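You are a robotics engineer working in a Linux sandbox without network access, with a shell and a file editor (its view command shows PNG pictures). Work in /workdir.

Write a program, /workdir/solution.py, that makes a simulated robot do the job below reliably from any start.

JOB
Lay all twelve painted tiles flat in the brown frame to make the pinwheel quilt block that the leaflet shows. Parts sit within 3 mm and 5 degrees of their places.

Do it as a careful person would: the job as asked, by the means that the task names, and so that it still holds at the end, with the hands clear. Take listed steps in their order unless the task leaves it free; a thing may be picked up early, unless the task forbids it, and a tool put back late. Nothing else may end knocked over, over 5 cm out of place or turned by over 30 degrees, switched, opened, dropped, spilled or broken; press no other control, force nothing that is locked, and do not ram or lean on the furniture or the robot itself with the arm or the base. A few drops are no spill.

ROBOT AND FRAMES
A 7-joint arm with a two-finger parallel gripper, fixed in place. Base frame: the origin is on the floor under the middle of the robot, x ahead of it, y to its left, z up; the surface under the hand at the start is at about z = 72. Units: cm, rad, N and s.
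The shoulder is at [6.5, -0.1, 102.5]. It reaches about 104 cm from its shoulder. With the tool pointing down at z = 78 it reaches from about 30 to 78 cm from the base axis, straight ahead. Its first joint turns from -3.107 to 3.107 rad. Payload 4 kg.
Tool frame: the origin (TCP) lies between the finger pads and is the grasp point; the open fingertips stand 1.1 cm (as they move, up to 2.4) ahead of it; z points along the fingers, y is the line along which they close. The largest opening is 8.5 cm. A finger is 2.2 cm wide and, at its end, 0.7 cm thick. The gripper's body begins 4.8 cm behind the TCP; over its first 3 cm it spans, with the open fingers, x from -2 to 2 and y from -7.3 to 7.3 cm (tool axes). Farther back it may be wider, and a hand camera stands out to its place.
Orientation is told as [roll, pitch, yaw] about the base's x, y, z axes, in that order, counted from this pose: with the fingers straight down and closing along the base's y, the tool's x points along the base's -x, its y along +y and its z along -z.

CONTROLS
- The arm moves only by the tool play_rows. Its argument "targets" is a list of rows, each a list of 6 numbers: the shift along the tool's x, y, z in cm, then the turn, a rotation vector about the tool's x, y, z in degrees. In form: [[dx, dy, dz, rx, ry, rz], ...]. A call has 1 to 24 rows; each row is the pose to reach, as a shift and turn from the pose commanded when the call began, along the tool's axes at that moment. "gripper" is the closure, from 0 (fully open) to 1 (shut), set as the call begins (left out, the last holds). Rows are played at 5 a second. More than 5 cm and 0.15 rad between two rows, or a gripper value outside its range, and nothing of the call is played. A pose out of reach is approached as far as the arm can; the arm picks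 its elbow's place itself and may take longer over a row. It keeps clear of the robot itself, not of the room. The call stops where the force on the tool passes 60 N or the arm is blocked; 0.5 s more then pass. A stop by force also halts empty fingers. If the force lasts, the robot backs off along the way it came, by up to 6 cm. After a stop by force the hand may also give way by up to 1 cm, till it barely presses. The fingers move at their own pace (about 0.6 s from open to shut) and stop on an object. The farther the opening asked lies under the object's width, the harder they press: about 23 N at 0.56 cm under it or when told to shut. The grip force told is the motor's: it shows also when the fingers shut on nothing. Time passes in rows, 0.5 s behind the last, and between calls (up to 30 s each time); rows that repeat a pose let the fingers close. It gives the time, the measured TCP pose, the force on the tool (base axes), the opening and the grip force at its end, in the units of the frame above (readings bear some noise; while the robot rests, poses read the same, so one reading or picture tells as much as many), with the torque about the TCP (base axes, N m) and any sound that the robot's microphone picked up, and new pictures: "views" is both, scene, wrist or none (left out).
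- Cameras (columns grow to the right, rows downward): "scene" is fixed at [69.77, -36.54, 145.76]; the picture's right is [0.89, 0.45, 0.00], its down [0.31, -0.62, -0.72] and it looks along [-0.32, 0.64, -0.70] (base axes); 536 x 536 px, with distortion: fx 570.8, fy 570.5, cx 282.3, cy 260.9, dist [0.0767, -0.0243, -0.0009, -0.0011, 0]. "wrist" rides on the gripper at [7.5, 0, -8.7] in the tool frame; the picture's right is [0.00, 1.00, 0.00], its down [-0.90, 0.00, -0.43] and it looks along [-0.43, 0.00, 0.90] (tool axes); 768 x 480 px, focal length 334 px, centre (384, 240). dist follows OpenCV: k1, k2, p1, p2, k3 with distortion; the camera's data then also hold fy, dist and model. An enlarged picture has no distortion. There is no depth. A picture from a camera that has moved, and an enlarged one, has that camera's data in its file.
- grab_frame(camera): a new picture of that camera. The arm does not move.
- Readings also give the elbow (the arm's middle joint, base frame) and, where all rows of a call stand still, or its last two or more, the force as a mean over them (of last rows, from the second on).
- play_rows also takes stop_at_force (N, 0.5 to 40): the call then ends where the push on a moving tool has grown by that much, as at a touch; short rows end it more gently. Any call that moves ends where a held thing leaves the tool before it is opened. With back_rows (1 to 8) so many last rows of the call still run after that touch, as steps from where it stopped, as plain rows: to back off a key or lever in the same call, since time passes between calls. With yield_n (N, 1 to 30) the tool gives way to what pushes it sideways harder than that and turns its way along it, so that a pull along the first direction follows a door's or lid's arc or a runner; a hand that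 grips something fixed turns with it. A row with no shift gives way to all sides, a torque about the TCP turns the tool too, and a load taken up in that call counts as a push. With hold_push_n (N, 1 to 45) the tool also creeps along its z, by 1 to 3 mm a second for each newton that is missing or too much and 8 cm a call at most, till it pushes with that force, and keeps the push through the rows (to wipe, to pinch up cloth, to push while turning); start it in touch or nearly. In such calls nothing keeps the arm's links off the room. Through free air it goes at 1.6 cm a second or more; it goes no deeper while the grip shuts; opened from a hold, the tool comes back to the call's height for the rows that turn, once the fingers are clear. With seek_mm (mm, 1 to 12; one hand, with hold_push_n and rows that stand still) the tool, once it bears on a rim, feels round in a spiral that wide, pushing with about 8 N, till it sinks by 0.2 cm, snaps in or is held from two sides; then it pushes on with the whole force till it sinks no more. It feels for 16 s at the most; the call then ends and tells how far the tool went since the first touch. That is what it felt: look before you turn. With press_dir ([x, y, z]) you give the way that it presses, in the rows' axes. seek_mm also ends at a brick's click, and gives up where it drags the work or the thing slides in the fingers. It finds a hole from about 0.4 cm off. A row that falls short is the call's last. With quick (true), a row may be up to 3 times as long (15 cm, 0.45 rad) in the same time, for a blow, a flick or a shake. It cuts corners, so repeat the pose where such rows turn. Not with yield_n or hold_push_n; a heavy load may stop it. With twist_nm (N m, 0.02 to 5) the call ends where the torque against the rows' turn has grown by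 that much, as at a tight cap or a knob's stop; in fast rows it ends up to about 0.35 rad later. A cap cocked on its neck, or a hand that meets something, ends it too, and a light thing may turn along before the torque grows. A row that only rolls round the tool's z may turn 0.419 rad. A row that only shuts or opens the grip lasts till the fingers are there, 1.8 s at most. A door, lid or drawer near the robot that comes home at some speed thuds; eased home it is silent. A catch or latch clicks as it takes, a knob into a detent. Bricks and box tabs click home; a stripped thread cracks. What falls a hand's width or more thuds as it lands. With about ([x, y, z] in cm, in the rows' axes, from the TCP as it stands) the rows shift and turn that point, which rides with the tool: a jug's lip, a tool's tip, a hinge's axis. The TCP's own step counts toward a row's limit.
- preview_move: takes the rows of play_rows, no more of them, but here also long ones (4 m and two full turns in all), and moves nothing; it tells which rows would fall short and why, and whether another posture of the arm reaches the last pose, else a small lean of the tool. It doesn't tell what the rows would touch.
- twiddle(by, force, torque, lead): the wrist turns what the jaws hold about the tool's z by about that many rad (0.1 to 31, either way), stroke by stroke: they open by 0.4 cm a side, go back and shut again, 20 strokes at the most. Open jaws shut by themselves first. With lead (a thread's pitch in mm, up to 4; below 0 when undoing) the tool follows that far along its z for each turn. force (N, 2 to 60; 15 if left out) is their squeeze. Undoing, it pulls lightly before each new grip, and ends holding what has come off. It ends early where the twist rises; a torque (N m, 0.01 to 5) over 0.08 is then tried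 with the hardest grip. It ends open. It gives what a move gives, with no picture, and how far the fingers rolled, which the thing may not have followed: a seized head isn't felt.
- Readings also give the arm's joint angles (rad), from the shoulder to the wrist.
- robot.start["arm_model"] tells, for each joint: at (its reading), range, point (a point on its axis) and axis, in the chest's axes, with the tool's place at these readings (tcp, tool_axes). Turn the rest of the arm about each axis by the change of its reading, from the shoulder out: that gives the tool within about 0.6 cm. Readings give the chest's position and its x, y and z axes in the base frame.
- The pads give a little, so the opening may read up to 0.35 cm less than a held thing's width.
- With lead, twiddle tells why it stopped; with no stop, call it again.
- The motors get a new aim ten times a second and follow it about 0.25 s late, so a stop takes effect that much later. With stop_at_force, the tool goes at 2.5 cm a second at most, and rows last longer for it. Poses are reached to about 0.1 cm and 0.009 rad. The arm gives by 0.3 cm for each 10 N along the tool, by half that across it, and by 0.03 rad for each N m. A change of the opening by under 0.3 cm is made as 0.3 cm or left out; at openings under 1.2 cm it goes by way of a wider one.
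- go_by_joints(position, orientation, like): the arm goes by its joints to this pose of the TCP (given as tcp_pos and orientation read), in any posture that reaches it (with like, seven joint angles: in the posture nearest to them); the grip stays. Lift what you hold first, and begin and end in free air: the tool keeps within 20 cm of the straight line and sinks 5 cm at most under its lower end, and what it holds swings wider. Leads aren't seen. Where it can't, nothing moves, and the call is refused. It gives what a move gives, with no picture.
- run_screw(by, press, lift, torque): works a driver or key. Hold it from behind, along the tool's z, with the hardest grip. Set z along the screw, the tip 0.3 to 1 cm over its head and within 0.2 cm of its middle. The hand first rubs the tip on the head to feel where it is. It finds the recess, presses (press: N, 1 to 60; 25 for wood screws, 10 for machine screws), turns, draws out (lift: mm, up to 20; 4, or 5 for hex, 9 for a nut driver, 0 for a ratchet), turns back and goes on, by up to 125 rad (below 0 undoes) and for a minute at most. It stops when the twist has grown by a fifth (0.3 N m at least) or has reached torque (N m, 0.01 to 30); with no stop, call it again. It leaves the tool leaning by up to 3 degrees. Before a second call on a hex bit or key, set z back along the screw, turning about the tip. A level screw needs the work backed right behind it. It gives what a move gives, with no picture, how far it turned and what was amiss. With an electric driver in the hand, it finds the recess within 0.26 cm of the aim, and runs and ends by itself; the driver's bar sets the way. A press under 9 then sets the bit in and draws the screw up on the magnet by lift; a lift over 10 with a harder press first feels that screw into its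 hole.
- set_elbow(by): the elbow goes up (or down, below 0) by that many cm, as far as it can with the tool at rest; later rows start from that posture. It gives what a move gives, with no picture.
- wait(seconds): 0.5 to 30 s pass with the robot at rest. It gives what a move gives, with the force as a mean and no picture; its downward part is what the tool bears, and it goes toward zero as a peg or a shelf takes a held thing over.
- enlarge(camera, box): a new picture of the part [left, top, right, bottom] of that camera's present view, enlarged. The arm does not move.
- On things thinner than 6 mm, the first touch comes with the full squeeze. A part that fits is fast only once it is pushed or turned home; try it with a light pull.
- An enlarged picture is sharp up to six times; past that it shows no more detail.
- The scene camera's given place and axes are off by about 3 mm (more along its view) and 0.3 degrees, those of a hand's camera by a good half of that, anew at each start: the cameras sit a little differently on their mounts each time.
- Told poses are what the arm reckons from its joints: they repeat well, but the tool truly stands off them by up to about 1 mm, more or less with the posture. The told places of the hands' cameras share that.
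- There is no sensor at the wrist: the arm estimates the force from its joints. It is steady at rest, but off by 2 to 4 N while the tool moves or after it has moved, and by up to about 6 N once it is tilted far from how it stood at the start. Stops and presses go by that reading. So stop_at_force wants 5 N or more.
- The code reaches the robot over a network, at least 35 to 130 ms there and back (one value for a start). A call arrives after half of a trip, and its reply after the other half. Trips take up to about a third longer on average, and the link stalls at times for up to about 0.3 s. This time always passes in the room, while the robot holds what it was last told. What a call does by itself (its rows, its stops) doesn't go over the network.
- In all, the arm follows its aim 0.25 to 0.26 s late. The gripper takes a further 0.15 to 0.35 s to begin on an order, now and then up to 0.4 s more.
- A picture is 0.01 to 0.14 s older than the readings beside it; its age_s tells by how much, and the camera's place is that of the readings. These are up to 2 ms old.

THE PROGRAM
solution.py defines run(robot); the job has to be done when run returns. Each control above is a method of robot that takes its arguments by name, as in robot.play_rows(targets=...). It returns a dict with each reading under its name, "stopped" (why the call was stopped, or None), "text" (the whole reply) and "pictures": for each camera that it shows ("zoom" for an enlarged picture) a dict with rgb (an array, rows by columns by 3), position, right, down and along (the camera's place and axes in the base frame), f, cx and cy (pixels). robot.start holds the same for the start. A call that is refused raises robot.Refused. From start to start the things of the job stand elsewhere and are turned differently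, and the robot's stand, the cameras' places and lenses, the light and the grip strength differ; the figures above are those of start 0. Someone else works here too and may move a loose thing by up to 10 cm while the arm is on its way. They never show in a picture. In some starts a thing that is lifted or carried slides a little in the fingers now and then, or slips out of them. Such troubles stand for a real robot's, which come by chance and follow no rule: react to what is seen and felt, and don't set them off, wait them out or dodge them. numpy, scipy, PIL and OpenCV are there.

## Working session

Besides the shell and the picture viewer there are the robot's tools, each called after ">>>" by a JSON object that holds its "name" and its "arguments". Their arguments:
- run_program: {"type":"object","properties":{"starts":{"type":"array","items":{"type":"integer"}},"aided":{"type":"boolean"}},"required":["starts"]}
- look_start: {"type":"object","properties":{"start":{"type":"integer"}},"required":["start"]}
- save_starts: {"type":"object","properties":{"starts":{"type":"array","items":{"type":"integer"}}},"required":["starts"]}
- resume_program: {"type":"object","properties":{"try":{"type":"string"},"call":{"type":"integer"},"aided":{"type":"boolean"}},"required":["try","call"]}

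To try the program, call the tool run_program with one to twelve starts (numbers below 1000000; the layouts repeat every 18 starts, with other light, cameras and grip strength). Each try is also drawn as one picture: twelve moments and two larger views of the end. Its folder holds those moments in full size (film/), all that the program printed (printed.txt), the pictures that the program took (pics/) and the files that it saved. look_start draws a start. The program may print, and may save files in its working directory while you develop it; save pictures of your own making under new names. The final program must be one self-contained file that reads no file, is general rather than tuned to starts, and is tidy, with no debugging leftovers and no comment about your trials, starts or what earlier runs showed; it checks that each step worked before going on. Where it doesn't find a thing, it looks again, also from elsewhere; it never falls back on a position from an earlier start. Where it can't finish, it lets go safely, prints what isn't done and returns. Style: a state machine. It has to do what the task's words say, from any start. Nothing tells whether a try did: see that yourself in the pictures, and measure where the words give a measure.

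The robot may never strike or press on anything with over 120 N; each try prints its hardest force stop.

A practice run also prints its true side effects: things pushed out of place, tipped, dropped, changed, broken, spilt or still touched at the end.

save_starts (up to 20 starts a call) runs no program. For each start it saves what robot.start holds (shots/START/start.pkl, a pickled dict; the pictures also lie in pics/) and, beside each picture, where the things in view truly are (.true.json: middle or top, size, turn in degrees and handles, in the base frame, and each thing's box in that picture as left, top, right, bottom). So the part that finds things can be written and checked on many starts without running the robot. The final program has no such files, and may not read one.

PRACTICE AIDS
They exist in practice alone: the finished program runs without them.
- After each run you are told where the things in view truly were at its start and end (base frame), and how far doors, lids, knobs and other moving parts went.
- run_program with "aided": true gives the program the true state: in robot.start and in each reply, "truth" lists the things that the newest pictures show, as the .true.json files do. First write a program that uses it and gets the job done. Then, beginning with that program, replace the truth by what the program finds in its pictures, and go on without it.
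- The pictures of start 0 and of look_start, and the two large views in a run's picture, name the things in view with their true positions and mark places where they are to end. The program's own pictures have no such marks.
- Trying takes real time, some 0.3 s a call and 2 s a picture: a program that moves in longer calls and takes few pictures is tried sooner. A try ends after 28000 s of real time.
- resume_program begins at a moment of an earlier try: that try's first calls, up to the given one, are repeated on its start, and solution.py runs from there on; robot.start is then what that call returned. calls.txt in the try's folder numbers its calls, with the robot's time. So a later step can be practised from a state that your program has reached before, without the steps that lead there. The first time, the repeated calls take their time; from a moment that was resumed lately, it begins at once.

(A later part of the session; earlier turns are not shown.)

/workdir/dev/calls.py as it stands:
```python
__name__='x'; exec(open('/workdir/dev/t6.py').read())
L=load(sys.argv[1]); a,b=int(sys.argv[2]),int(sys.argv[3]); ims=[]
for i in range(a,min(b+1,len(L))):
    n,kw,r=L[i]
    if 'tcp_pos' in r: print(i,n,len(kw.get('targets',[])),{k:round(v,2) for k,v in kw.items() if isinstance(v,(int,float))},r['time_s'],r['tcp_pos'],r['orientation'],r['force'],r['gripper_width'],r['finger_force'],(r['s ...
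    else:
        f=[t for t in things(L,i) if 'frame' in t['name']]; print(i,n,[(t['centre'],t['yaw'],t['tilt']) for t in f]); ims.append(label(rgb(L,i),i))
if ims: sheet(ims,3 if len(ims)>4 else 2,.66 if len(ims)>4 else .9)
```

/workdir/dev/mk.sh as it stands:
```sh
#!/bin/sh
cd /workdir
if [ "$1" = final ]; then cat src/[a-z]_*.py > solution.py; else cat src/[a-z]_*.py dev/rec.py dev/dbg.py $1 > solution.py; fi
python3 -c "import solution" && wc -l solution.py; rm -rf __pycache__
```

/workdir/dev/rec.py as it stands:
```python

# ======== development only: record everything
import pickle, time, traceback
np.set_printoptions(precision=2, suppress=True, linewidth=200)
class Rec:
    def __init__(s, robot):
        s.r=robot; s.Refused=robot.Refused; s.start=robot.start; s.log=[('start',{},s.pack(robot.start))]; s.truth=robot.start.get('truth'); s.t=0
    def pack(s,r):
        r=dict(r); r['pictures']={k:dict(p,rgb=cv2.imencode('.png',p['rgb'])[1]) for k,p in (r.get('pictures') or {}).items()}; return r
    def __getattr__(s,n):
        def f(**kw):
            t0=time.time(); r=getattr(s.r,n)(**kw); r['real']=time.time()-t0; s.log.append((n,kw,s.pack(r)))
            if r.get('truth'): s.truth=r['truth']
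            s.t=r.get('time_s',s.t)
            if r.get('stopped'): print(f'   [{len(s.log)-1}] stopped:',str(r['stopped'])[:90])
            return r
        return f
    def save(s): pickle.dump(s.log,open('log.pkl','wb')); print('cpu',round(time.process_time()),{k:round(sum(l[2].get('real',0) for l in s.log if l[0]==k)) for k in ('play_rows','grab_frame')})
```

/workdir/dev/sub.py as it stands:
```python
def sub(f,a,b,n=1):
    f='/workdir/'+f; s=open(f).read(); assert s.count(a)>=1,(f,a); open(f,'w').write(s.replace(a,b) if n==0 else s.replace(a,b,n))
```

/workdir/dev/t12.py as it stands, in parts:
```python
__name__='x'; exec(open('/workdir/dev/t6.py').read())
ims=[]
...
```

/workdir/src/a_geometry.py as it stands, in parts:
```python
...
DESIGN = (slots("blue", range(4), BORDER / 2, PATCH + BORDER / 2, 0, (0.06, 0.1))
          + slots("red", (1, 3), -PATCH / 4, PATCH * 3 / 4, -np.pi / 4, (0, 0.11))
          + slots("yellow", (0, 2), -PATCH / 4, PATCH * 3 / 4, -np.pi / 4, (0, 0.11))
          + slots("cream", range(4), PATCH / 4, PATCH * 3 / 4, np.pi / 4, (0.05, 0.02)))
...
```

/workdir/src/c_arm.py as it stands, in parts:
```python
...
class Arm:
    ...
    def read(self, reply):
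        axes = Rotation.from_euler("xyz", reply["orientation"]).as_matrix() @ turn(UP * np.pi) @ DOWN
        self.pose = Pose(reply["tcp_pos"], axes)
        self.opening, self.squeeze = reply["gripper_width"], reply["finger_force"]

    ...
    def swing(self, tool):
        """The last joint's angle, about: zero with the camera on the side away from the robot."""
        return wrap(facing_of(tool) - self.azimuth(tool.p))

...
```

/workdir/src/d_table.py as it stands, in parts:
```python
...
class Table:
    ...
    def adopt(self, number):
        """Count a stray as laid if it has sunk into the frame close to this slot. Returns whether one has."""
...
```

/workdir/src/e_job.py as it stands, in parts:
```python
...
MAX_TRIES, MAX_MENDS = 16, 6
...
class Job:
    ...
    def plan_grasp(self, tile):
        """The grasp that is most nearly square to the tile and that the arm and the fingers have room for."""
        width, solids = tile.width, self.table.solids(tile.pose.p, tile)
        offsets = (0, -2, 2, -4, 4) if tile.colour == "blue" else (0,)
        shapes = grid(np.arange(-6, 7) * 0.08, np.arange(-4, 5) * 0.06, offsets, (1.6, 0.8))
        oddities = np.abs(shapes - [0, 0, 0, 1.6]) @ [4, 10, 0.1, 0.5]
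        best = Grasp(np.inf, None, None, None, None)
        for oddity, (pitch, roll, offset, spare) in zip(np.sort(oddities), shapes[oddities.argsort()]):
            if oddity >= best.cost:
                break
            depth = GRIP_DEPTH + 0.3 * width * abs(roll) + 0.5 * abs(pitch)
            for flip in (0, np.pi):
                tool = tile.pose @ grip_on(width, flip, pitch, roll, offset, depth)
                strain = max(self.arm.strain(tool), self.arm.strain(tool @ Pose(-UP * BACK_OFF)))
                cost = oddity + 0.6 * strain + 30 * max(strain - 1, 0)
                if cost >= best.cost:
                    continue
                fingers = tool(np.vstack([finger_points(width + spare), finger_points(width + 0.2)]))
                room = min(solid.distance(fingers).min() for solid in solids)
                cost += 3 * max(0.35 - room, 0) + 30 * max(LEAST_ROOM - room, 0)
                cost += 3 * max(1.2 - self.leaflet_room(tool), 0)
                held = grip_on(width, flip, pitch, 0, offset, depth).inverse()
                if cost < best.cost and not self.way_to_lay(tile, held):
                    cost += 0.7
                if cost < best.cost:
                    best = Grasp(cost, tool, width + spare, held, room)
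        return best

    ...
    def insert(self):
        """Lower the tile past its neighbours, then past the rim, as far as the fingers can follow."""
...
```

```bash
            return self.find_frame
        self.mount = mount
        return self.survey

    def survey(self):
        """Look along the whole board; later rounds look from other places and farther out."""
        table, views, rounds = self.table, [], self.tries["survey"]
        if self.spent("survey", 8):
            return self.give_up
        places = (-42, -24, 0, 24, 42) if rounds % 2 == 0 else (-52, -33, -13, 13, 33, 52)
        centres = [table.board.pose((x, 0, THICK)) for x in places]
        for x, centre in zip(places, centres):
            facing = self.up + (np.pi / 2 - 0.3 * (rounds // 2)) * (1 if x <= 0 else -1)
            self.travel(self.viewpoint(centre, facing, 36), opening=WIDE_OPEN)
            views.append(self.look())
        if not table.leaflet:
            fit([table.board], views, [], [3, 3, 0.01, 0.001, 0.001, 0.05], (2, 1.5, 1, 0.5, 0.3, 0.2))
            table.leaflet = spot_leaflet(views, table.frame.pose)
        for view, centre in zip(views, centres):
            table.take_stock(view, centre, 30)
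        return self.verify if table.laid else self.choose

    # ------------------------------------------------------------ states: one tile

    def choose(self):
        """Clear strays out of the frame first; else fill the next slot in the leaflet's order."""
        table = self.table
        self.number = next((number for number in range(len(DESIGN)) if number not in table.laid), None)
        if self.number is None:
            return self.report
        if self.spent(self.number, MAX_TRIES):
            return self.give_up
        self.clearing = bool(table.strays())
        tiles = table.strays()[:1] or [tile for tile in table.loose if tile.colour == DESIGN[self.number].colour]
        if not tiles:
            return self.survey
        self.grasp, self.tile = min(((self.plan_grasp(tile), tile) for tile in tiles), key=lambda pair: pair[0].cost)
        return self.inspect

    def inspect(self):
        """Measure the tile from one side and from just over the grasp, and end there."""
        table, last = self.table, self.tile
        facing = facing_of(self.grasp.tool)
        aside = -7 * np.sign(heading(facing + np.pi / 2) @ (last.pose.p - table.board.pose.p) or 1)
        self.travel(self.viewpoint(last.pose.p, facing, 19, aside), opening=WIDE_OPEN)
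        views = [self.look()]
        table.take_stock(views[0], last.pose.p, 16)
        self.tile = tile = table.nearest(last.colour, last.pose.p, 3.0)
        if tile is None:
            return self.choose
        self.grasp = self.plan_grasp(tile)
        for _ in range(3):
            self.travel(self.grasp.tool @ Pose(-UP * BACK_OFF), opening=tile.width + 2.4)
            views.append(self.look())
            if fit_loose(tile, views, table.things()) < 0.6 or table.is_gone(views[-1], tile):
                break
            before, self.grasp = self.grasp, self.plan_grasp(tile)
            change = before.tool.step_to(self.grasp.tool)
            if self.grasp.room < LEAST_ROOM or self.tries["miss"] >= 2:
                return self.shove
            if norm(change[:3]) < 1.5 and norm(change[3:]) < 0.25:
                return self.pick
        if self.tries[self.number] % 3 == 0:
            table.loose.remove(tile)
        return self.choose

    def shove(self):
        """Push a tile that the fingers cannot get around to where they can."""
        table, tile, here = self.table, self.tile, self.tile.pose
        solids, underside = table.solids(here.p, tile), tile.face_points() - here.R[:, 2] * (THICK - 0.3)
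        self.tries["miss"], options = 0, []
        for normal, length in product(tile.normals, (1.5, 3.0, 6.0)):
            way = -spun(here.yaw)((*normal, 0)) * length
            push = self.plan_push(tile, here.moved(way), length / 2)
            if push:
                swept = np.vstack([underside + way * share for share in (0.3, 0.6, 1.0)])
                clash = max(0, *(-solid.distance(swept).min() for solid in solids))
                tile.pose = here.moved(way)
                cost = self.plan_grasp(tile).cost + 15 * clash + max(table.beyond_board(tile.pose.p) + 2, 0)
                options.append((cost + 0.1 * length, push, tile.pose))
                tile.pose = here
        if not options:
            self.travel(self.grasp.tool @ Pose(-UP * BACK_OFF))
            return self.pick
        _, push, goal = min(options, key=lambda option: option[0])
        self.rise()
        self.stroke(push.start, push.end)
        tile.pose = goal
        return self.verify if self.clearing else self.choose

    def pick(self):
        arm, tile, grasp = self.arm, self.tile, self.grasp
        arm.move(grasp.tool @ Pose(-UP * 1.8), stride=1.5, opening=grasp.opening)
        if arm.creep(grasp.tool, stride=0.3) or norm(arm.pose.p - grasp.tool.p) < 0.25:
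            arm.grip(tile.width - 0.7)
            if arm.loaded and abs(arm.opening - tile.width) < 0.4:
                self.table.loose.remove(tile)
                self.held, self.tries["miss"] = grasp.held, 0
                self.rise()
                return self.carry
            arm.grip(grasp.opening)
        self.tries["miss"] += 1
        arm.move(grasp.tool @ Pose(-UP * BACK_OFF), stride=1.5)
        return self.choose

    def carry(self):
        if not self.arm.loaded:
            return self.recover
        held = self.way_to_lay(self.tile, self.held)
        if not held:
            return self.set_aside
        self.held = held
        self.travel(self.raised(self.table.place(self.number) @ held.inverse()))
        self.tries["align"] = self.tries["insert"] = 0
        return self.align

    def align(self):
        """Bring the tile just over its gap, by what one picture shows of both."""
        table, arm = self.table, self.arm
        tile_seen, frame_seen = self.measure_hold(self.look())
        if not arm.loaded:
            return self.recover
        if not frame_seen:
            return self.refind_frame
        if not tile_seen or not self.can_lay(self.tile, self.held):
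            return self.set_aside
        hover = table.roomiest(self.number).moved(UP * (THICK + HOVER_GAP)) @ self.held.inverse()
        error = arm.pose.step_to(hover)
        if norm(error[:3]) < 0.25 and norm(error[3:]) < 0.03:
            return self.insert
        if self.spent("align", 8):
            return self.set_aside
        arm.move(hover.moved(UP * max(-error[2] - 1, 0.3)), hover, stride=1.0)
        return self.align

    def insert(self):
        """Lower the tile past its neighbours, then past the rim, as far as the fingers can follow."""
        table, arm, tile = self.table, self.arm, self.tile
        places = table.roomiest(self.number), table.roomiest(self.number, rails=True), table.aim(self.number)
        entry, low, final = (place @ self.held.inverse() for place in places)
        room = min(self.finger_room(tool.moved(UP * THICK), tile.width + 0.6, tile) for tool in (entry, low, final))
        height = max(THICK - room + 0.12, 0.1)
        if height > THICK - 0.25:
            return self.set_aside
        halfway = max(height, THICK - 0.4)
        arm.move(entry.moved(UP * (THICK + HOVER_GAP)))
        arm.creep(entry.moved(UP * halfway), low.moved(UP * halfway), low.moved(UP * height), stride=0.15)
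        seen = all(self.measure_hold(self.look()))
        if not arm.loaded:
            return self.recover
        error = tile.pose.step_to(table.aim(self.number))
        sunk = tile.top()[:, 2].max() < table.seat_z + min(height + 0.3, THICK - 0.15)
        if seen and sunk and norm(error[:2]) < 0.9 and abs(error[5]) < 0.1:
            return self.release
        self.rise()
        return self.set_aside if self.spent("insert", 4) else self.align

    def release(self):
        """Slide the tile to its aim, which also pushes back neighbours that stand in the way, and let go."""
        table, arm, tile = self.table, self.arm, self.tile
        aim = table.aim(self.number)
        slid = Pose((*aim.p[:2], tile.pose.p[2]), turn(UP * (aim.yaw - tile.pose.yaw)) @ tile.pose.R)
        arm.creep(slid @ self.held.inverse(), stride=0.1)
        arm.grip(tile.width + 0.6)
        tile.pose, self.held = aim, None
        table.laid[self.number], self.tries["mend", self.number] = tile, 0
        self.rise()
        return self.verify

    def set_aside(self):
        """Put the tile down on a free spot of the board, to take it again squarely."""
        table, arm, tile = self.table, self.arm, self.tile
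        self.rise()
        for _ in range(3):
            spot = self.free_spot()
            tool = spot @ self.held.inverse()
            self.travel(self.raised(tool).moved(UP * 2))
            table.take_stock(self.look(), spot.p, 14, [tile])
            shape = Tile(tile.colour, spot).top()[:, :2]
            if all(gap_between(shape, other.top()[:, :2]) > 0.4 for other in table.loose):
                break
        arm.move(tool.moved(UP * 2), stride=2.0)
        arm.creep(tool.moved(UP * max(0.1, 2.15 - self.finger_room(arm.aim, tile.width, tile))), stride=0.3)
        if not arm.loaded:
            return self.recover
        arm.grip(tile.width + 1.2)
        tile.pose, self.held = spot, None
        table.loose.append(tile)
        self.rise()
        return self.verify if self.clearing or self.tries["insert"] else self.choose

    # ------------------------------------------------------------ states: checking and mending

    def verify(self):
        """Look at the frame from two places, and measure each tile in it against the frame."""
        table, facing, views = self.table, self.easy_facing(), []
        for aside in (-6, 6):
            self.travel(self.viewpoint(table.frame.pose.p, facing, 26, aside), opening=WIDE_OPEN)
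            view, frame = self.look(CLOSE_UP), Frame(table.frame.pose)
            if fit([frame], [view], table.things()[1:], BLOCK_SPREAD, FINE_REACHES)[0] < 0.6:
                return self.refind_frame
            view.camera = table.frame.pose @ frame.pose.inverse() @ view.camera
            views.append(view)
        table.refit_laid(views)
        table.take_stock(views[-1], table.frame.pose.p, 15)
        empty = [number for number in range(len(DESIGN)) if number not in table.laid]
        if [number for number in empty if self.tries["mend", number] < MAX_MENDS and table.adopt(number)]:
            table.refit_laid(views)
        return self.judge

    def judge(self):
        """Decide whether a laid tile needs a push or a press, or has to come out again.

        A full block with a tile out of place is drawn tighter, by pushing the strips from their aims to their places.
        """
        table = self.table
        if table.strays() and len(table.laid) < len(DESIGN):
            return self.choose
        full = len(table.laid) == len(DESIGN)
        if full and max(map(table.misplacement, table.laid)) < 0.83:
            return self.report
        for number, tile in sorted(table.laid.items(), key=lambda item: not table.is_raised(item[1])):
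            self.number, self.tile = number, tile
            tighten = full and not table.is_raised(tile)
            self.push = self.plan_push(tile, *((table.place(number), 0.05) if tighten else (table.aim(number), 0.16)))
            if (self.push or table.is_raised(tile)) and not self.spent(("mend", number), MAX_MENDS):
                return self.nudge if self.push else self.press
            if table.misplacement(number) > 2:
                self.tries["mend", number] = MAX_MENDS
                table.loose.append(table.laid.pop(number))
                break
        return self.choose

    def nudge(self):
        table, push = self.table, self.push
        self.travel(self.raised(push.start), opening=0)
        before = table.frame.pose
        if table.refit_block(self.look()):
            shift = table.frame.pose(before.inverse()(push.start.p)) - push.start.p
            self.stroke(push.start.moved(shift * [1, 1, 0]), push.end.moved(shift * [1, 1, 0]))
        return self.verify

    def press(self):
        """Press lightly on the raised side of a tile that is caught in its gap."""
        points = self.tile.face_points()
        point = points[points[:, 2] >= np.percentile(points[:, 2], 65)].mean(0)
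        tool = hand_down((*point[:2], self.table.seat_z + fingertip_lead(0) + 0.05), self.easy_facing())
        self.travel(self.raised(tool), opening=0)
        self.arm.creep(tool, stride=0.25, force=10)
        self.rise()
        return self.verify

    def refind_frame(self):
        """The frame is not where it was: look for it from higher up, from one side and then the other."""
        table = self.table
        if self.spent("refind", 12):
            return self.give_up
        self.rise()
        self.travel(self.viewpoint(table.frame.pose.p, self.up + (-1) ** self.tries["refind"] * 1.4, 40))
        found, yaw = locate_frame(self.look(), table.rim_z, 0.05), table.frame.pose.yaw
        if not found:
            return self.refind_frame
        table.put_frame(Pose.level((*found.p[:2], table.rim_z), yaw + wrap(found.yaw - yaw, np.pi / 2)))
        return self.carry if self.held else self.verify

    def recover(self):
        """After a stopped move or a lost tile: get clear, and look where the tile has come to lie."""
        arm = self.arm
        if self.spent("recover", 60):
            return self.give_up
        arm.aim = arm.pose
        if not (self.table and self.table.leaflet):
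            arm.move(arm.aim.moved(UP * 5))
            return self.find_frame
        arm.play([arm.aim] * 2)
        if self.held and arm.loaded:
            self.rise()
            return self.carry
        self.held = None
        point = arm.pose.flat_at(self.table.rim_z).p
        self.rise()
        self.travel(self.viewpoint(point, facing_of(arm.aim), 30), opening=WIDE_OPEN)
        self.table.take_stock(self.look(), point, 24)
        return self.verify if self.table.frame.distance(point)[0] < 14 else self.choose

    def give_up(self):
        """Lower what is held until it rests, let go and get clear."""
        arm = self.arm
        with suppress(Stopped):
            if self.held and arm.loaded:
                drop = arm.aim(self.tip_points(arm.opening))[:, 2].min() - TABLE_Z
                arm.creep(arm.aim.moved(-UP * drop), stride=0.4)
                arm.grip(self.tile.width + 1.2)
            arm.move(arm.aim.moved(UP * 8), stride=1.5)
        return self.report

    def report(self):
        laid = self.table.laid if self.table else {}
        undone = [f"{slot.colour} tile {number + 1} is {'out of place' if number in laid else 'not laid'}"
                  for number, slot in enumerate(DESIGN) if number not in laid or self.table.misplacement(number) > 1]
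        print("Not done: " + ", ".join(undone) if undone else "All twelve tiles lie in their places.")


def run(robot):
    Job(robot).run()
E
python3 - <<'E'
import sys,re; sys.path.insert(0,'/workdir/dev')
from sub import sub
v='src/b_vision.py'; g='src/a_geometry.py'
sub(v,"EDGE_INSET = 0.024\n","""EDGE_INSET = 0.024  # Edges are rounded, so they show this far inside the outline.

# How far a fit may shift a body along its x, y, z and turn it about them, and its search widths.
BLOCK_SPREAD = (0.3, 0.3, 0.08, 0.002, 0.002, 0.02)
FLAT_SPREAD = (0.3, 0.3, 0.01, 0.002, 0.002, 0.05)
HELD_SPREAD = (0.5, 0.1, 0.3, 0.01, 0.15, 0.015)
LOOSE_SPREAD = (1.0, 1.0, 0.6, 0.2, 0.2, 0.3)
FINE_REACHES = (0.3, 0.15, 0.1, 0.06, 0.05)
""")
sub(v,"others, [1, 1, 0.6, 0.2, 0.2, 0.3])","others, LOOSE_SPREAD)")
sub(v,"    return float(scores.max()), leaflets[scores.argmax()]","    return leaflets[scores.argmax()]")
sub(v,"def calibrate(frame, views):",'''def locate_frame(view, rim_z, height_spread):
    """The frame's pose, up to quarter turns, wherever it shows in the view; else None."""
    score, guess = spot_frame(view, rim_z)
    frame = Frame(guess)
    if score > 0.35 and fit([frame], [view], [], (1, 1, height_spread, 0.002, 0.002, 0.1), (0.6, 0.4, 0.2, 0.1))[0] > 0.45:
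        return frame.pose
    return None


def calibrate(frame, views):''')
sub(g,"DOWN = np.diag","FINGER_WIDTH = 2.2\nDOWN = np.diag")
sub(g,"pad = grid(np.linspace(-1.1, 1.1, 5),","pad = grid(np.linspace(-0.5, 0.5, 5) * FINGER_WIDTH,")
d='dev/dbg.py'
s=open('/workdir/'+d).read()
s=s.replace("""_rb=Table.refit_block
def _rb2(s,*a,**k):
    q=_rb(s,*a,**k); _Q.append(q); return q
Table.refit_block=_rb2
""","""_fit=fit
def fit(b,*a,**k):
    q=_fit(b,*a,**k)
    if isinstance(b[0],Frame): _Q.append(q[0])
    return q
""")
s=s.replace("j.robot.","j.arm.robot.").replace("job.robot.","job.arm.robot.")
s=s.replace("if name=='finish':","if name=='report':").replace("{_f(j.table.misplacement(k))}' for k,t in j.table.laid.items())","{j.table.misplacement(k):.2f}' for k,t in (j.table.laid.items() if j.table else []))")
s=s.replace("recover finish give_up nudge'","recover report give_up nudge judge press shove'")
s=s.replace("""        if name not in('carry','release') or n not in('align','verify'):""","""        if name=='judge' and n in('nudge','press'): x=f'slot {j.number} {_off(j,j.number,j.tile.pose)} gain {j.push.gain if j.push else 0:.2f}'
        if name=='verify' and j.number not in j.table.laid: x=f'q{_f(_Q)} laid {list(j.table.laid)} strays {[(t.colour,_f(t.pose.p,1),round(np.degrees(t.pose.tilt))) for t in j.table.strays()]}'
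        if name=='inspect' and n=='shove': x=f'room {j.grasp.room:.2f} cost {j.grasp.cost:.2f}'
        if (name,n) not in(('carry','align'),('release','verify'),('judge','choose')):""")
s=s.replace("if o['c'] in('Job','Arm'): x.robot=robot","if o['c']=='Arm': x.robot=robot\n    if o['c']=='Job':\n        for a,b in vars(_Blank()).items(): vars(x).setdefault(a,b)\n        if x.grey[0]>0: x.grey=x.grey-np.log(255)")
s=s.replace("def _dec(","class _Blank:\n    def __init__(s): s.clearing=False; s.push=None\ndef _dec(")
s=s.replace("return Grasp(*_dec(o['v'],memo,robot))","return Grasp(*(_dec(o['v'],memo,robot)+[1])[:5])\n    if k=='Push': return Push(*_dec(o['v'],memo,robot))")
s=s.replace("    if isinstance(o,Counter):","    if isinstance(o,Push): return {'_':'Push','v':[_enc(x,memo) for x in o]}\n    if isinstance(o,Counter):")
s=s.replace("print(buf.getvalue().splitlines()[-1][:100])","print(*[l[:150] for l in buf.getvalue().splitlines() if l.startswith(('All','Not'))])")
open('/workdir/'+d,'w').write(s)
for f in ('dev/t8.py','dev/mksnap.py'):
    s=open(f).read().replace("j.robot.","j.arm.robot.").replace("J.robot.","J.arm.robot.").replace("def look(j):\n    v=_look(j)","def look(j,box=None):\n    v=_look(j,box)"); open(f,'w').write(s)
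E
dev/mk.sh && python3 -m pyflakes solution.py 2>/dev/null | head
```

```text
1589 solution.py
```

```bash
cd /workdir && python3 - <<'E'
import sys,re; sys.path.insert(0,'/workdir/dev')
from sub import sub
sub('src/e_job.py','''        empty = [number for number in range(len(DESIGN)) if number not in table.laid]
        if [number for number in empty if self.tries["mend", number] < MAX_MENDS and table.adopt(number)]:
''','''        if [number for number in range(len(DESIGN)) if number not in table.laid and table.adopt(number)]:
''')
sub('src/e_job.py','''                self.tries["mend", number] = MAX_MENDS
''','')
E
dev/mk.sh
```

```text
1587 solution.py
```

>>> {"name": "run_program", "arguments": {"starts": [13,5], "aided": true}}

```text
start 13: the program ran to its end; ended at 442 s after 312 calls; force stops 0; side effects: none; picture: runs/014_start13/film.png
truly, at the start (base frame, cm): border strip middle [52.8, 36.9, 73.3], turned 166.0 degrees; red triangle tile middle [56.1, 14.7, 73.3], turned -80.0 degrees; cream triangle tile middle [46.5, -17.7, 73.3], turned 57.0 degrees; border strip middle [47.0, -36.7, 73.3], turned -2.0 degrees; yellow triangle tile middle [55.4, -27.5, 73.3], turned 5.0 degrees; cream triangle tile middle [41.2, 24.4, 73.3], turned -170.0 degrees; border strip middle [48.0, -42.5, 73.3], turned 1.0 degrees; red triangle tile middle [63.4, -27.8, 73.1], turned 179.0 degrees; cream triangle tile middle [32.4, 1.3, 73.3], turned 8.0 degrees; border strip middle [55.8, 43.3, 73.1], turned -3.0 degrees; yellow triangle tile middle [53.4, 26.3, 73.3], turned 100.0 degrees; cream triangle tile middle [36.3, -23.2, 73.3], turned -164.0 degrees; block frame middle [49.5, -1.5, 73.3], turned -90.0 degrees; quilt project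 board middle [47.5, -1.5, 72.3], turned -90.0 degrees; quilt block leaflet middle [76.8, 5.8, 85.3], turned -98.0 degrees
truly, at the end (base frame, cm): border strip middle [56.8, -2.8, 74.1], turned 90.0 degrees; red triangle tile middle [46.6, 1.6, 74.1], turned 180.0 degrees; cream triangle tile middle [52.5, 1.6, 74.1], turned -90.0 degrees; border strip middle [48.2, -8.8, 74.1], turned 0.0 degrees; yellow triangle tile middle [52.6, 1.4, 74.1], turned 90.0 degrees; cream triangle tile middle [46.4, 1.4, 74.1], turned 0.0 degrees; border strip middle [42.2, -0.2, 74.1], turned -90.0 degrees; red triangle tile middle [52.4, -4.6, 74.1], turned 0.0 degrees; cream triangle tile middle [46.5, -4.6, 74.1], turned 91.0 degrees; border strip middle [50.8, 5.7, 74.1], turned 0.0 degrees; yellow triangle tile middle [46.4, -4.4, 74.1], turned -90.0 degrees; cream triangle tile middle [52.6, -4.5, 74.1], turned 180.0 degrees; block frame middle [49.5, -1.5, 73.3], turned -90.0 degrees; quilt project board middle [47.5, -1.5, 72.3], turned -90.0 degrees; quilt block leaflet middle [76.8, 5.8, 85.3], turned -98.0 degrees
cpu 32 {'play_rows': 662, 'grab_frame': 108}
All twelve tiles lie in their places.

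start 5: the program ran to its end; ended at 388 s after 293 calls; force stops 0; side effects: none; picture: runs/014_start5/film.png
truly, at the start (base frame, cm): border strip middle [22.8, 63.4, 73.3], turned 46.0 degrees; red triangle tile middle [43.4, 57.2, 73.3], turned -35.0 degrees; cream triangle tile middle [42.4, 25.9, 73.3], turned 112.0 degrees; border strip middle [73.3, 14.4, 73.3], turned 43.0 degrees; yellow triangle tile middle [72.7, 26.8, 73.3], turned 50.0 degrees; cream triangle tile middle [18.2, 49.0, 73.3], turned 75.0 degrees; border strip middle [76.6, 3.7, 73.2], turned 9.0 degrees; red triangle tile middle [61.6, 30.0, 73.3], turned 142.0 degrees; cream triangle tile middle [31.1, 46.9, 73.3], turned 52.0 degrees; border strip middle [20.1, 72.4, 73.3], turned -123.0 degrees; yellow triangle tile middle [33.3, 63.4, 73.3], turned 145.0 degrees; cream triangle tile middle [51.8, 17.7, 73.3], turned 46.0 degrees; quilt project board middle [48.8, 39.6, 72.3], turned -45.0 degrees; block frame middle [50.2, 41.0, 73.3], turned -45.0 degrees
truly, at the end (base frame, cm): border strip middle [56.2, 45.3, 74.1], turned -45.0 degrees; red triangle tile middle [45.9, 41.2, 74.1], turned -135.0 degrees; cream triangle tile middle [54.5, 41.1, 74.1], turned -135.0 degrees; border strip middle [45.9, 47.1, 74.1], turned 45.0 degrees; yellow triangle tile middle [50.1, 36.7, 74.1], turned -45.0 degrees; cream triangle tile middle [50.1, 45.4, 74.1], turned -44.0 degrees; border strip middle [44.3, 36.8, 74.1], turned -45.0 degrees; red triangle tile middle [54.5, 40.9, 74.1], turned 45.0 degrees; cream triangle tile middle [45.9, 41.0, 74.1], turned 45.0 degrees; border strip middle [54.4, 35.0, 74.1], turned -135.0 degrees; yellow triangle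 tile middle [50.3, 45.3, 74.1], turned 135.0 degrees; cream triangle tile middle [50.3, 36.8, 74.1], turned 135.0 degrees; block frame middle [50.2, 41.0, 73.3], turned -45.0 degrees; quilt project board middle [48.8, 39.6, 72.3], turned -45.0 degrees; quilt block leaflet middle [63.8, 63.3, 85.3], turned -42.0 degrees
cpu 33 {'play_rows': 564, 'grab_frame': 102}
All twelve tiles lie in their places.
```

```bash
cd /workdir; cat > dev/sum.py <<'E'
# compact summary of runs: odd events, final offsets (own measure), final offsets by the truth (if aided)
__name__='x'; exec(open('/workdir/dev/t6.py').read())
import re,os
normal={'choose>inspect','inspect>pick','pick>carry','align>align','align>insert','insert>release','verify>judge','find_frame>touch_floor','touch_floor>calibrate_camera','calibrate_camera>survey','survey>choose','judge>report','report>None'}
for run in sys.argv[1:]:
    T=open(run+'/trace.txt').read().splitlines(); ev=[]
    for l in T:
        m=re.match(r'\[(\d+)\] (\S+)( STOPPED)?',l)
        if m and m[2] not in normal: ev.append(f'{m[1]}:{m[2]}')
        elif 'stopped:' in l and not l.strip().startswith('[7]'): ev.append(l.split()[0]+('slip' if 'left the tool' in l else 'touch' if 'as was asked' in l else l[l.index('stopped in'):][:60] if 'stopped in' in l else l))
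    fin=[float(l.split()[-1]) for l in T if re.match(r'  \d+ \(',l)]
    print(os.path.basename(run),'n',len(fin),'worst %.2f'%(max(fin or [9])*.3),'|',' '.join(ev)[:900])
E
python3 dev/sum.py runs/014_*; grep "verify>\|^  [0-9]" runs/014_start5/trace.txt | cut -c1-210
```

```text
014_start13 n 12 worst 0.12 | 273:inspect>shove 277:shove>pick 283:carry>set_aside [287]touch 283:set_aside>choose
014_start5 n 12 worst 0.12 | 
[47] verify>judge q(0.99 1.00 1.00 0.60) (0.07 0.07 0.00) -0.0d t0.0 gaps(0.00 0.01) err(0.05 -0.01 0.04) dyaw -0.2 tilt 0/0
[69] verify>judge q(1.00 1.00 1.00 1.00) (0.03 0.08 0.00) -0.0d t0.0 gaps(0.20 0.05 0.00) err(0.04 0.10 0.01) dyaw -0.1 tilt 0/0
[91] verify>judge q(1.00 1.00 1.00 1.00 1.00 0.61) (-0.01 -0.01 0.00) 0.0d t0.1 gaps(0.11 0.09 0.08) err(0.03 0.04 0.06) dyaw -0.1 tilt 0/0
[113] verify>judge q(1.00 1.00 1.00 1.00 1.00 1.00) (0.06 0.08 0.00) -0.0d t0.0 gaps(0.19 0.12 0.02 -0.00) err(0.03 0.06 0.04) dyaw -0.1 tilt 0/0
[135] verify>judge q(1.00 0.99 1.00 1.00 0.99 0.99 0.99) (-0.02 0.10 0.00) 0.3d t0.0 gaps(0.03 0.16) err(-0.04 0.03 -0.01) dyaw 0.2 tilt 0/0
[158] verify>judge q(1.00 0.99 1.00 1.00 0.99 0.97 1.00 0.98) (-0.09 0.10 0.00) -0.2d t0.1 gaps(0.19 -0.02 0.28) err(0.05 0.04 0.01) dyaw -0.3 tilt 0/0
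[180] verify>judge q(1.00 0.99 0.96 1.00 0.99 0.98 1.00 0.98 0.94) (-0.03 0.08 -0.00) -0.3d t0.1 gaps(0.03 0.21 0.18 0.23) err(0.03 0.03 0.01) dyaw -0.3 tilt 0/0
[202] verify>judge q(1.00 1.00 0.97 0.99 0.98 1.00 0.97 0.99 0.98 0.99 0.58) (-0.04 0.09 0.00) -0.1d t0.0 gaps(-0.01 0.22 0.28 0.27 0.21) err(-0.03 0.08 0.04) dyaw -0.2 tilt 0/0
[224] verify>judge q(1.00 1.00 0.81 1.00 0.97 0.98 1.00 0.99 0.96 0.99 1.00) (0.10 0.04 -0.00) -0.2d t0.0 gaps(0.03 0.19 0.22 0.19 0.08 0.28) err(0.03 0.02 0.02) dyaw -0.4 tilt 0/0
[246] verify>judge q(1.00 1.00 0.86 0.92 0.98 1.00 0.92 0.95 1.00 1.00 1.00 1.00 0.61) (0.08 0.01 0.00) 0.7d t0.1 gaps(0.24 0.00 0.04 0.29 0.09 0.30 0.17) err(0.06 0.03 0.04) dyaw -0.4 tilt 0/0
[268] verify>judge q(1.00 1.00 0.93 0.94 0.76 0.90 0.99 0.88 0.99 1.00 0.97 1.00 1.00 1.00) (0.09 -0.01 0.01) -0.3d t0.1 gaps(0.13 0.01 0.13 0.26 0.23 0.08 0.15 0.25) err(-0.01 0.07 0.01) dyaw -0.4 tilt 0/0
[290] verify>judge q(1.00 1.00 0.97 0.98 0.79 0.95 0.97 0.94 1.00 1.00 1.00 1.00 1.00 1.00 1.00) (-0.00 0.06 0.00) -0.2d t0.1 gaps(0.17 0.08 0.20 -0.04 0.15 0.22 0.15 0.11 0.25) err(-0.02 0.02 0.01) dyaw -0.3 t
  0 (0.07 0.07 -0.01) -0.0d t0.1 0.33
  1 (0.05 0.07 -0.00) 0.0d t0.0 0.28
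  2 (-0.01 0.01 0.01) -0.1d t0.1 0.04
  3 (0.06 0.07 0.00) 0.0d t0.0 0.31
  4 (-0.02 0.09 0.00) 0.0d t0.0 0.32
  5 (-0.05 0.11 0.00) -0.2d t0.0 0.40
  6 (-0.05 0.07 -0.00) -0.3d t0.0 0.31
  7 (-0.05 0.09 0.01) -0.2d t0.0 0.34
  8 (0.09 0.03 -0.00) -0.2d t0.0 0.33
  9 (0.07 0.02 0.00) 0.7d t0.0 0.32
  10 (0.09 -0.01 0.00) -0.4d t0.0 0.29
  11 (-0.00 0.06 0.00) -0.2d t0.1 0.20
```

```bash
cd /workdir && sed -n '/^\[273\]/,/^\[300\]/p' runs/014_start13/trace.txt | cut -c1-200 | head -14; python3 dev/calls.py runs/014_start13 273 294
```

```text
[273] choose>inspect slot 11 cream (31.1 -0.5 73.5) cost 2.21
[273] inspect>shove room 0.07 cost 7.25
[277] shove>pick 
[279] pick>carry w 4.29 f 40.0
[283] carry>set_aside 
   [287] stopped: stopped in row 7: the force on the tool changed by as much as was asked; the commanded pos
[283] set_aside>choose 
[290] choose>inspect slot 11 cream (35.7 24.7 74.0) cost 0.00
[290] inspect>pick q1.00 err(0.15 0.01 -0.04) dyaw 0.5 tilt 0/0 cost 0.00 rp(0 0) swing 1.7
[294] pick>carry w 4.16 f 39.0
[300] align>align q(0.88 0.90) hold(0.06 0.01 0.01)(-0.1 1.3 0.1) at (0.07 0.04 4.02) 0.0d t1.5 gaps(0.21 0.06 0.29 -0.00 0.24 0.19 0.22 0.15 0.23)
273 play_rows 8 {'gripper': 0.0} 380.6 [37.65, 3.38, 83.86] [-0.003, 0.003, -0.639] [0.9, -0.7, 0.4] 8.51 0.0 
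274 grab_frame [([49.5, -1.5, 73.3], -90.0, 0)]
275 play_rows 24 {'gripper': 0.23} 386.5 [31.56, -0.42, 79.4] [0.03, -0.017, 2.47] [-0.5, 0.5, 2.1] 6.59 0.1 
276 grab_frame [([49.5, -1.5, 73.3], -90.0, 0)]
277 play_rows 24 {} 392.3 [31.27, 0.29, 79.54] [-0.072, -0.07, -0.668] [0.7, -0.8, 0.7] 6.59 0.0 
278 play_rows 1 {} 393.2 [31.27, 0.3, 79.54] [-0.072, -0.07, -0.667] [1.1, -0.7, 0.7] 6.59 0.1 
279 play_rows 3 {'gripper': 0.32} 394.4 [31.26, 0.06, 76.85] [-0.073, -0.063, -0.667] [1.0, -0.4, 0.9] 5.79 0.0 
280 play_rows 7 {'stop_at_force': 6} 396.3 [31.3, -0.09, 75.05] [-0.073, -0.063, -0.667] [0.3, 2.0, 2.5] 5.79 0.1 
281 play_rows 1 {'gripper': 0.59} 398.4 [31.33, -0.05, 75.09] [-0.075, -0.063, -0.668] [-0.4, 0.6, 2.0] 4.29 40.2 
282 play_rows 7 {} 400.4 [31.33, -0.14, 80.84] [-0.075, -0.063, -0.668] [0.9, 0.5, 0.9] 4.29 40.0 
283 play_rows 2 {} 401.3 [31.31, -0.13, 80.83] [-0.075, -0.063, -0.668] [0.8, 0.5, 1.0] 4.29 39.9 
284 play_rows 8 {} 404.2 [35.76, 24.51, 82.11] [0.0, 0.082, -0.784] [-0.2, -1.1, 1.2] 4.24 38.6 
285 grab_frame [([49.5, -1.5, 73.3], -90.0, 0)]
286 play_rows 4 {} 405.7 [35.79, 24.51, 77.26] [0.0, 0.082, -0.784] [0.9, 0.7, 1.5] 4.24 37.9 
287 play_rows 7 {'stop_at_force': 6} 407.9 [35.77, 24.55, 75.82] [0.0, 0.082, -0.784] [0.2, -0.4, 2.6] 4.24 38.5 stopped in row 7: the force on the tool changed by
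288 play_rows 1 {'gripper': 0.37} 409.1 [35.77, 24.54, 75.82] [0.0, 0.082, -0.784] [0.6, -0.6, 1.9] 5.41 0.1 
289 play_rows 6 {} 410.8 [35.77, 24.55, 79.9] [0.0, 0.082, -0.784] [0.7, 0.0, 0.5] 5.41 0.1 
290 play_rows 4 {'gripper': 0.0} 412.2 [32.74, 17.65, 84.26] [0.004, 0.002, -0.792] [-0.1, 0.6, 0.1] 8.48 0.1 
291 grab_frame [([49.5, -1.5, 73.3], -90.0, 0)]
292 play_rows 4 {'gripper': 0.23} 413.9 [35.54, 24.64, 80.23] [0.005, -0.007, -0.793] [0.8, 1.0, 0.5] 6.59 0.1 
293 grab_frame [([49.5, -1.5, 73.3], -90.0, 0)]
294 play_rows 3 {'gripper': 0.32} 415.2 [35.64, 24.63, 77.42] [-0.004, -0.007, -0.79] [1.3, 0.1, 1.3] 5.79 0.0 
```

View /workdir/dev/v.png

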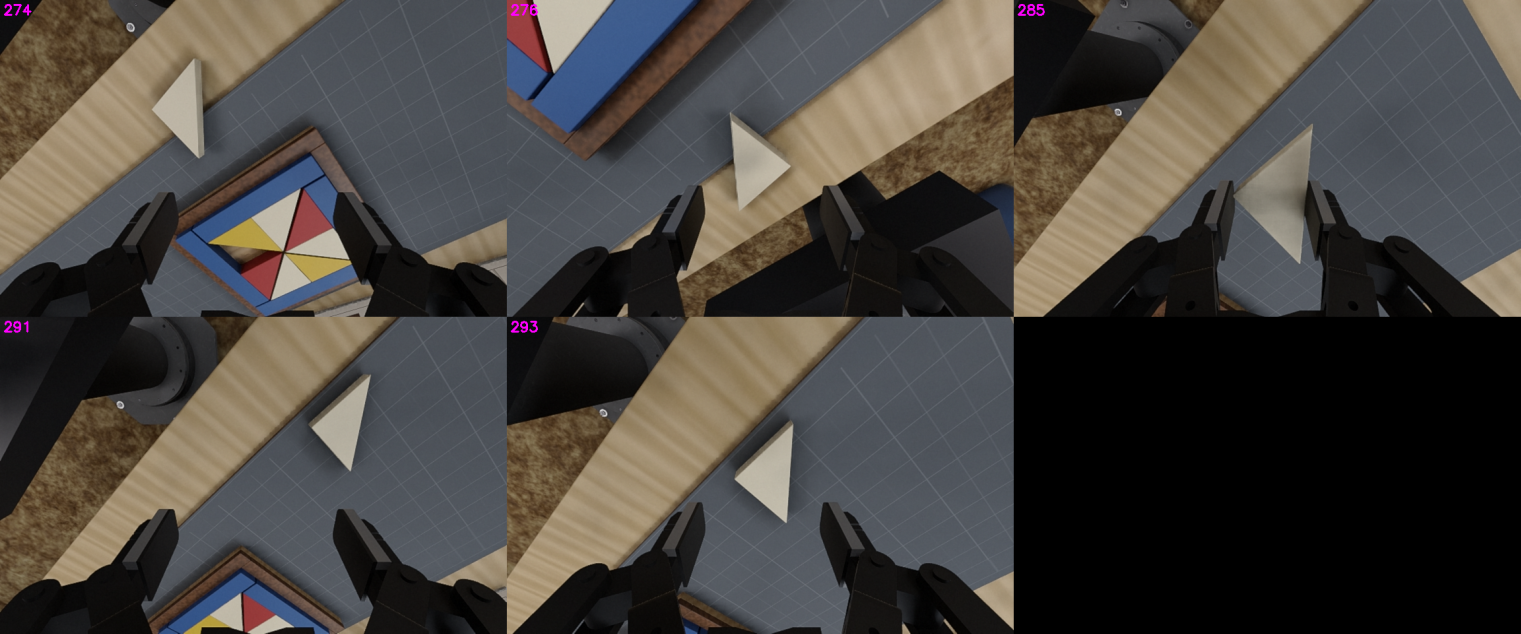

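```bash
cd /workdir && python3 - <<'E'
import sys,re; sys.path.insert(0,'/workdir/dev')
from sub import sub
sub('src/e_job.py','''                cost = oddity + 0.6 * strain + 30 * max(strain - 1, 0)
''','''                cost = oddity + 0.6 * strain + 30 * max(strain - 1, 0)
                cost += 0.08 * abs(self.arm.swing(tool) - self.arm.swing(self.arm.aim))
''')
sub('src/e_job.py','''        return self.verify if self.clearing or self.tries["insert"] else self.choose''','''        return self.verify''')
E
dev/mk.sh
```

```text
1588 solution.py
```

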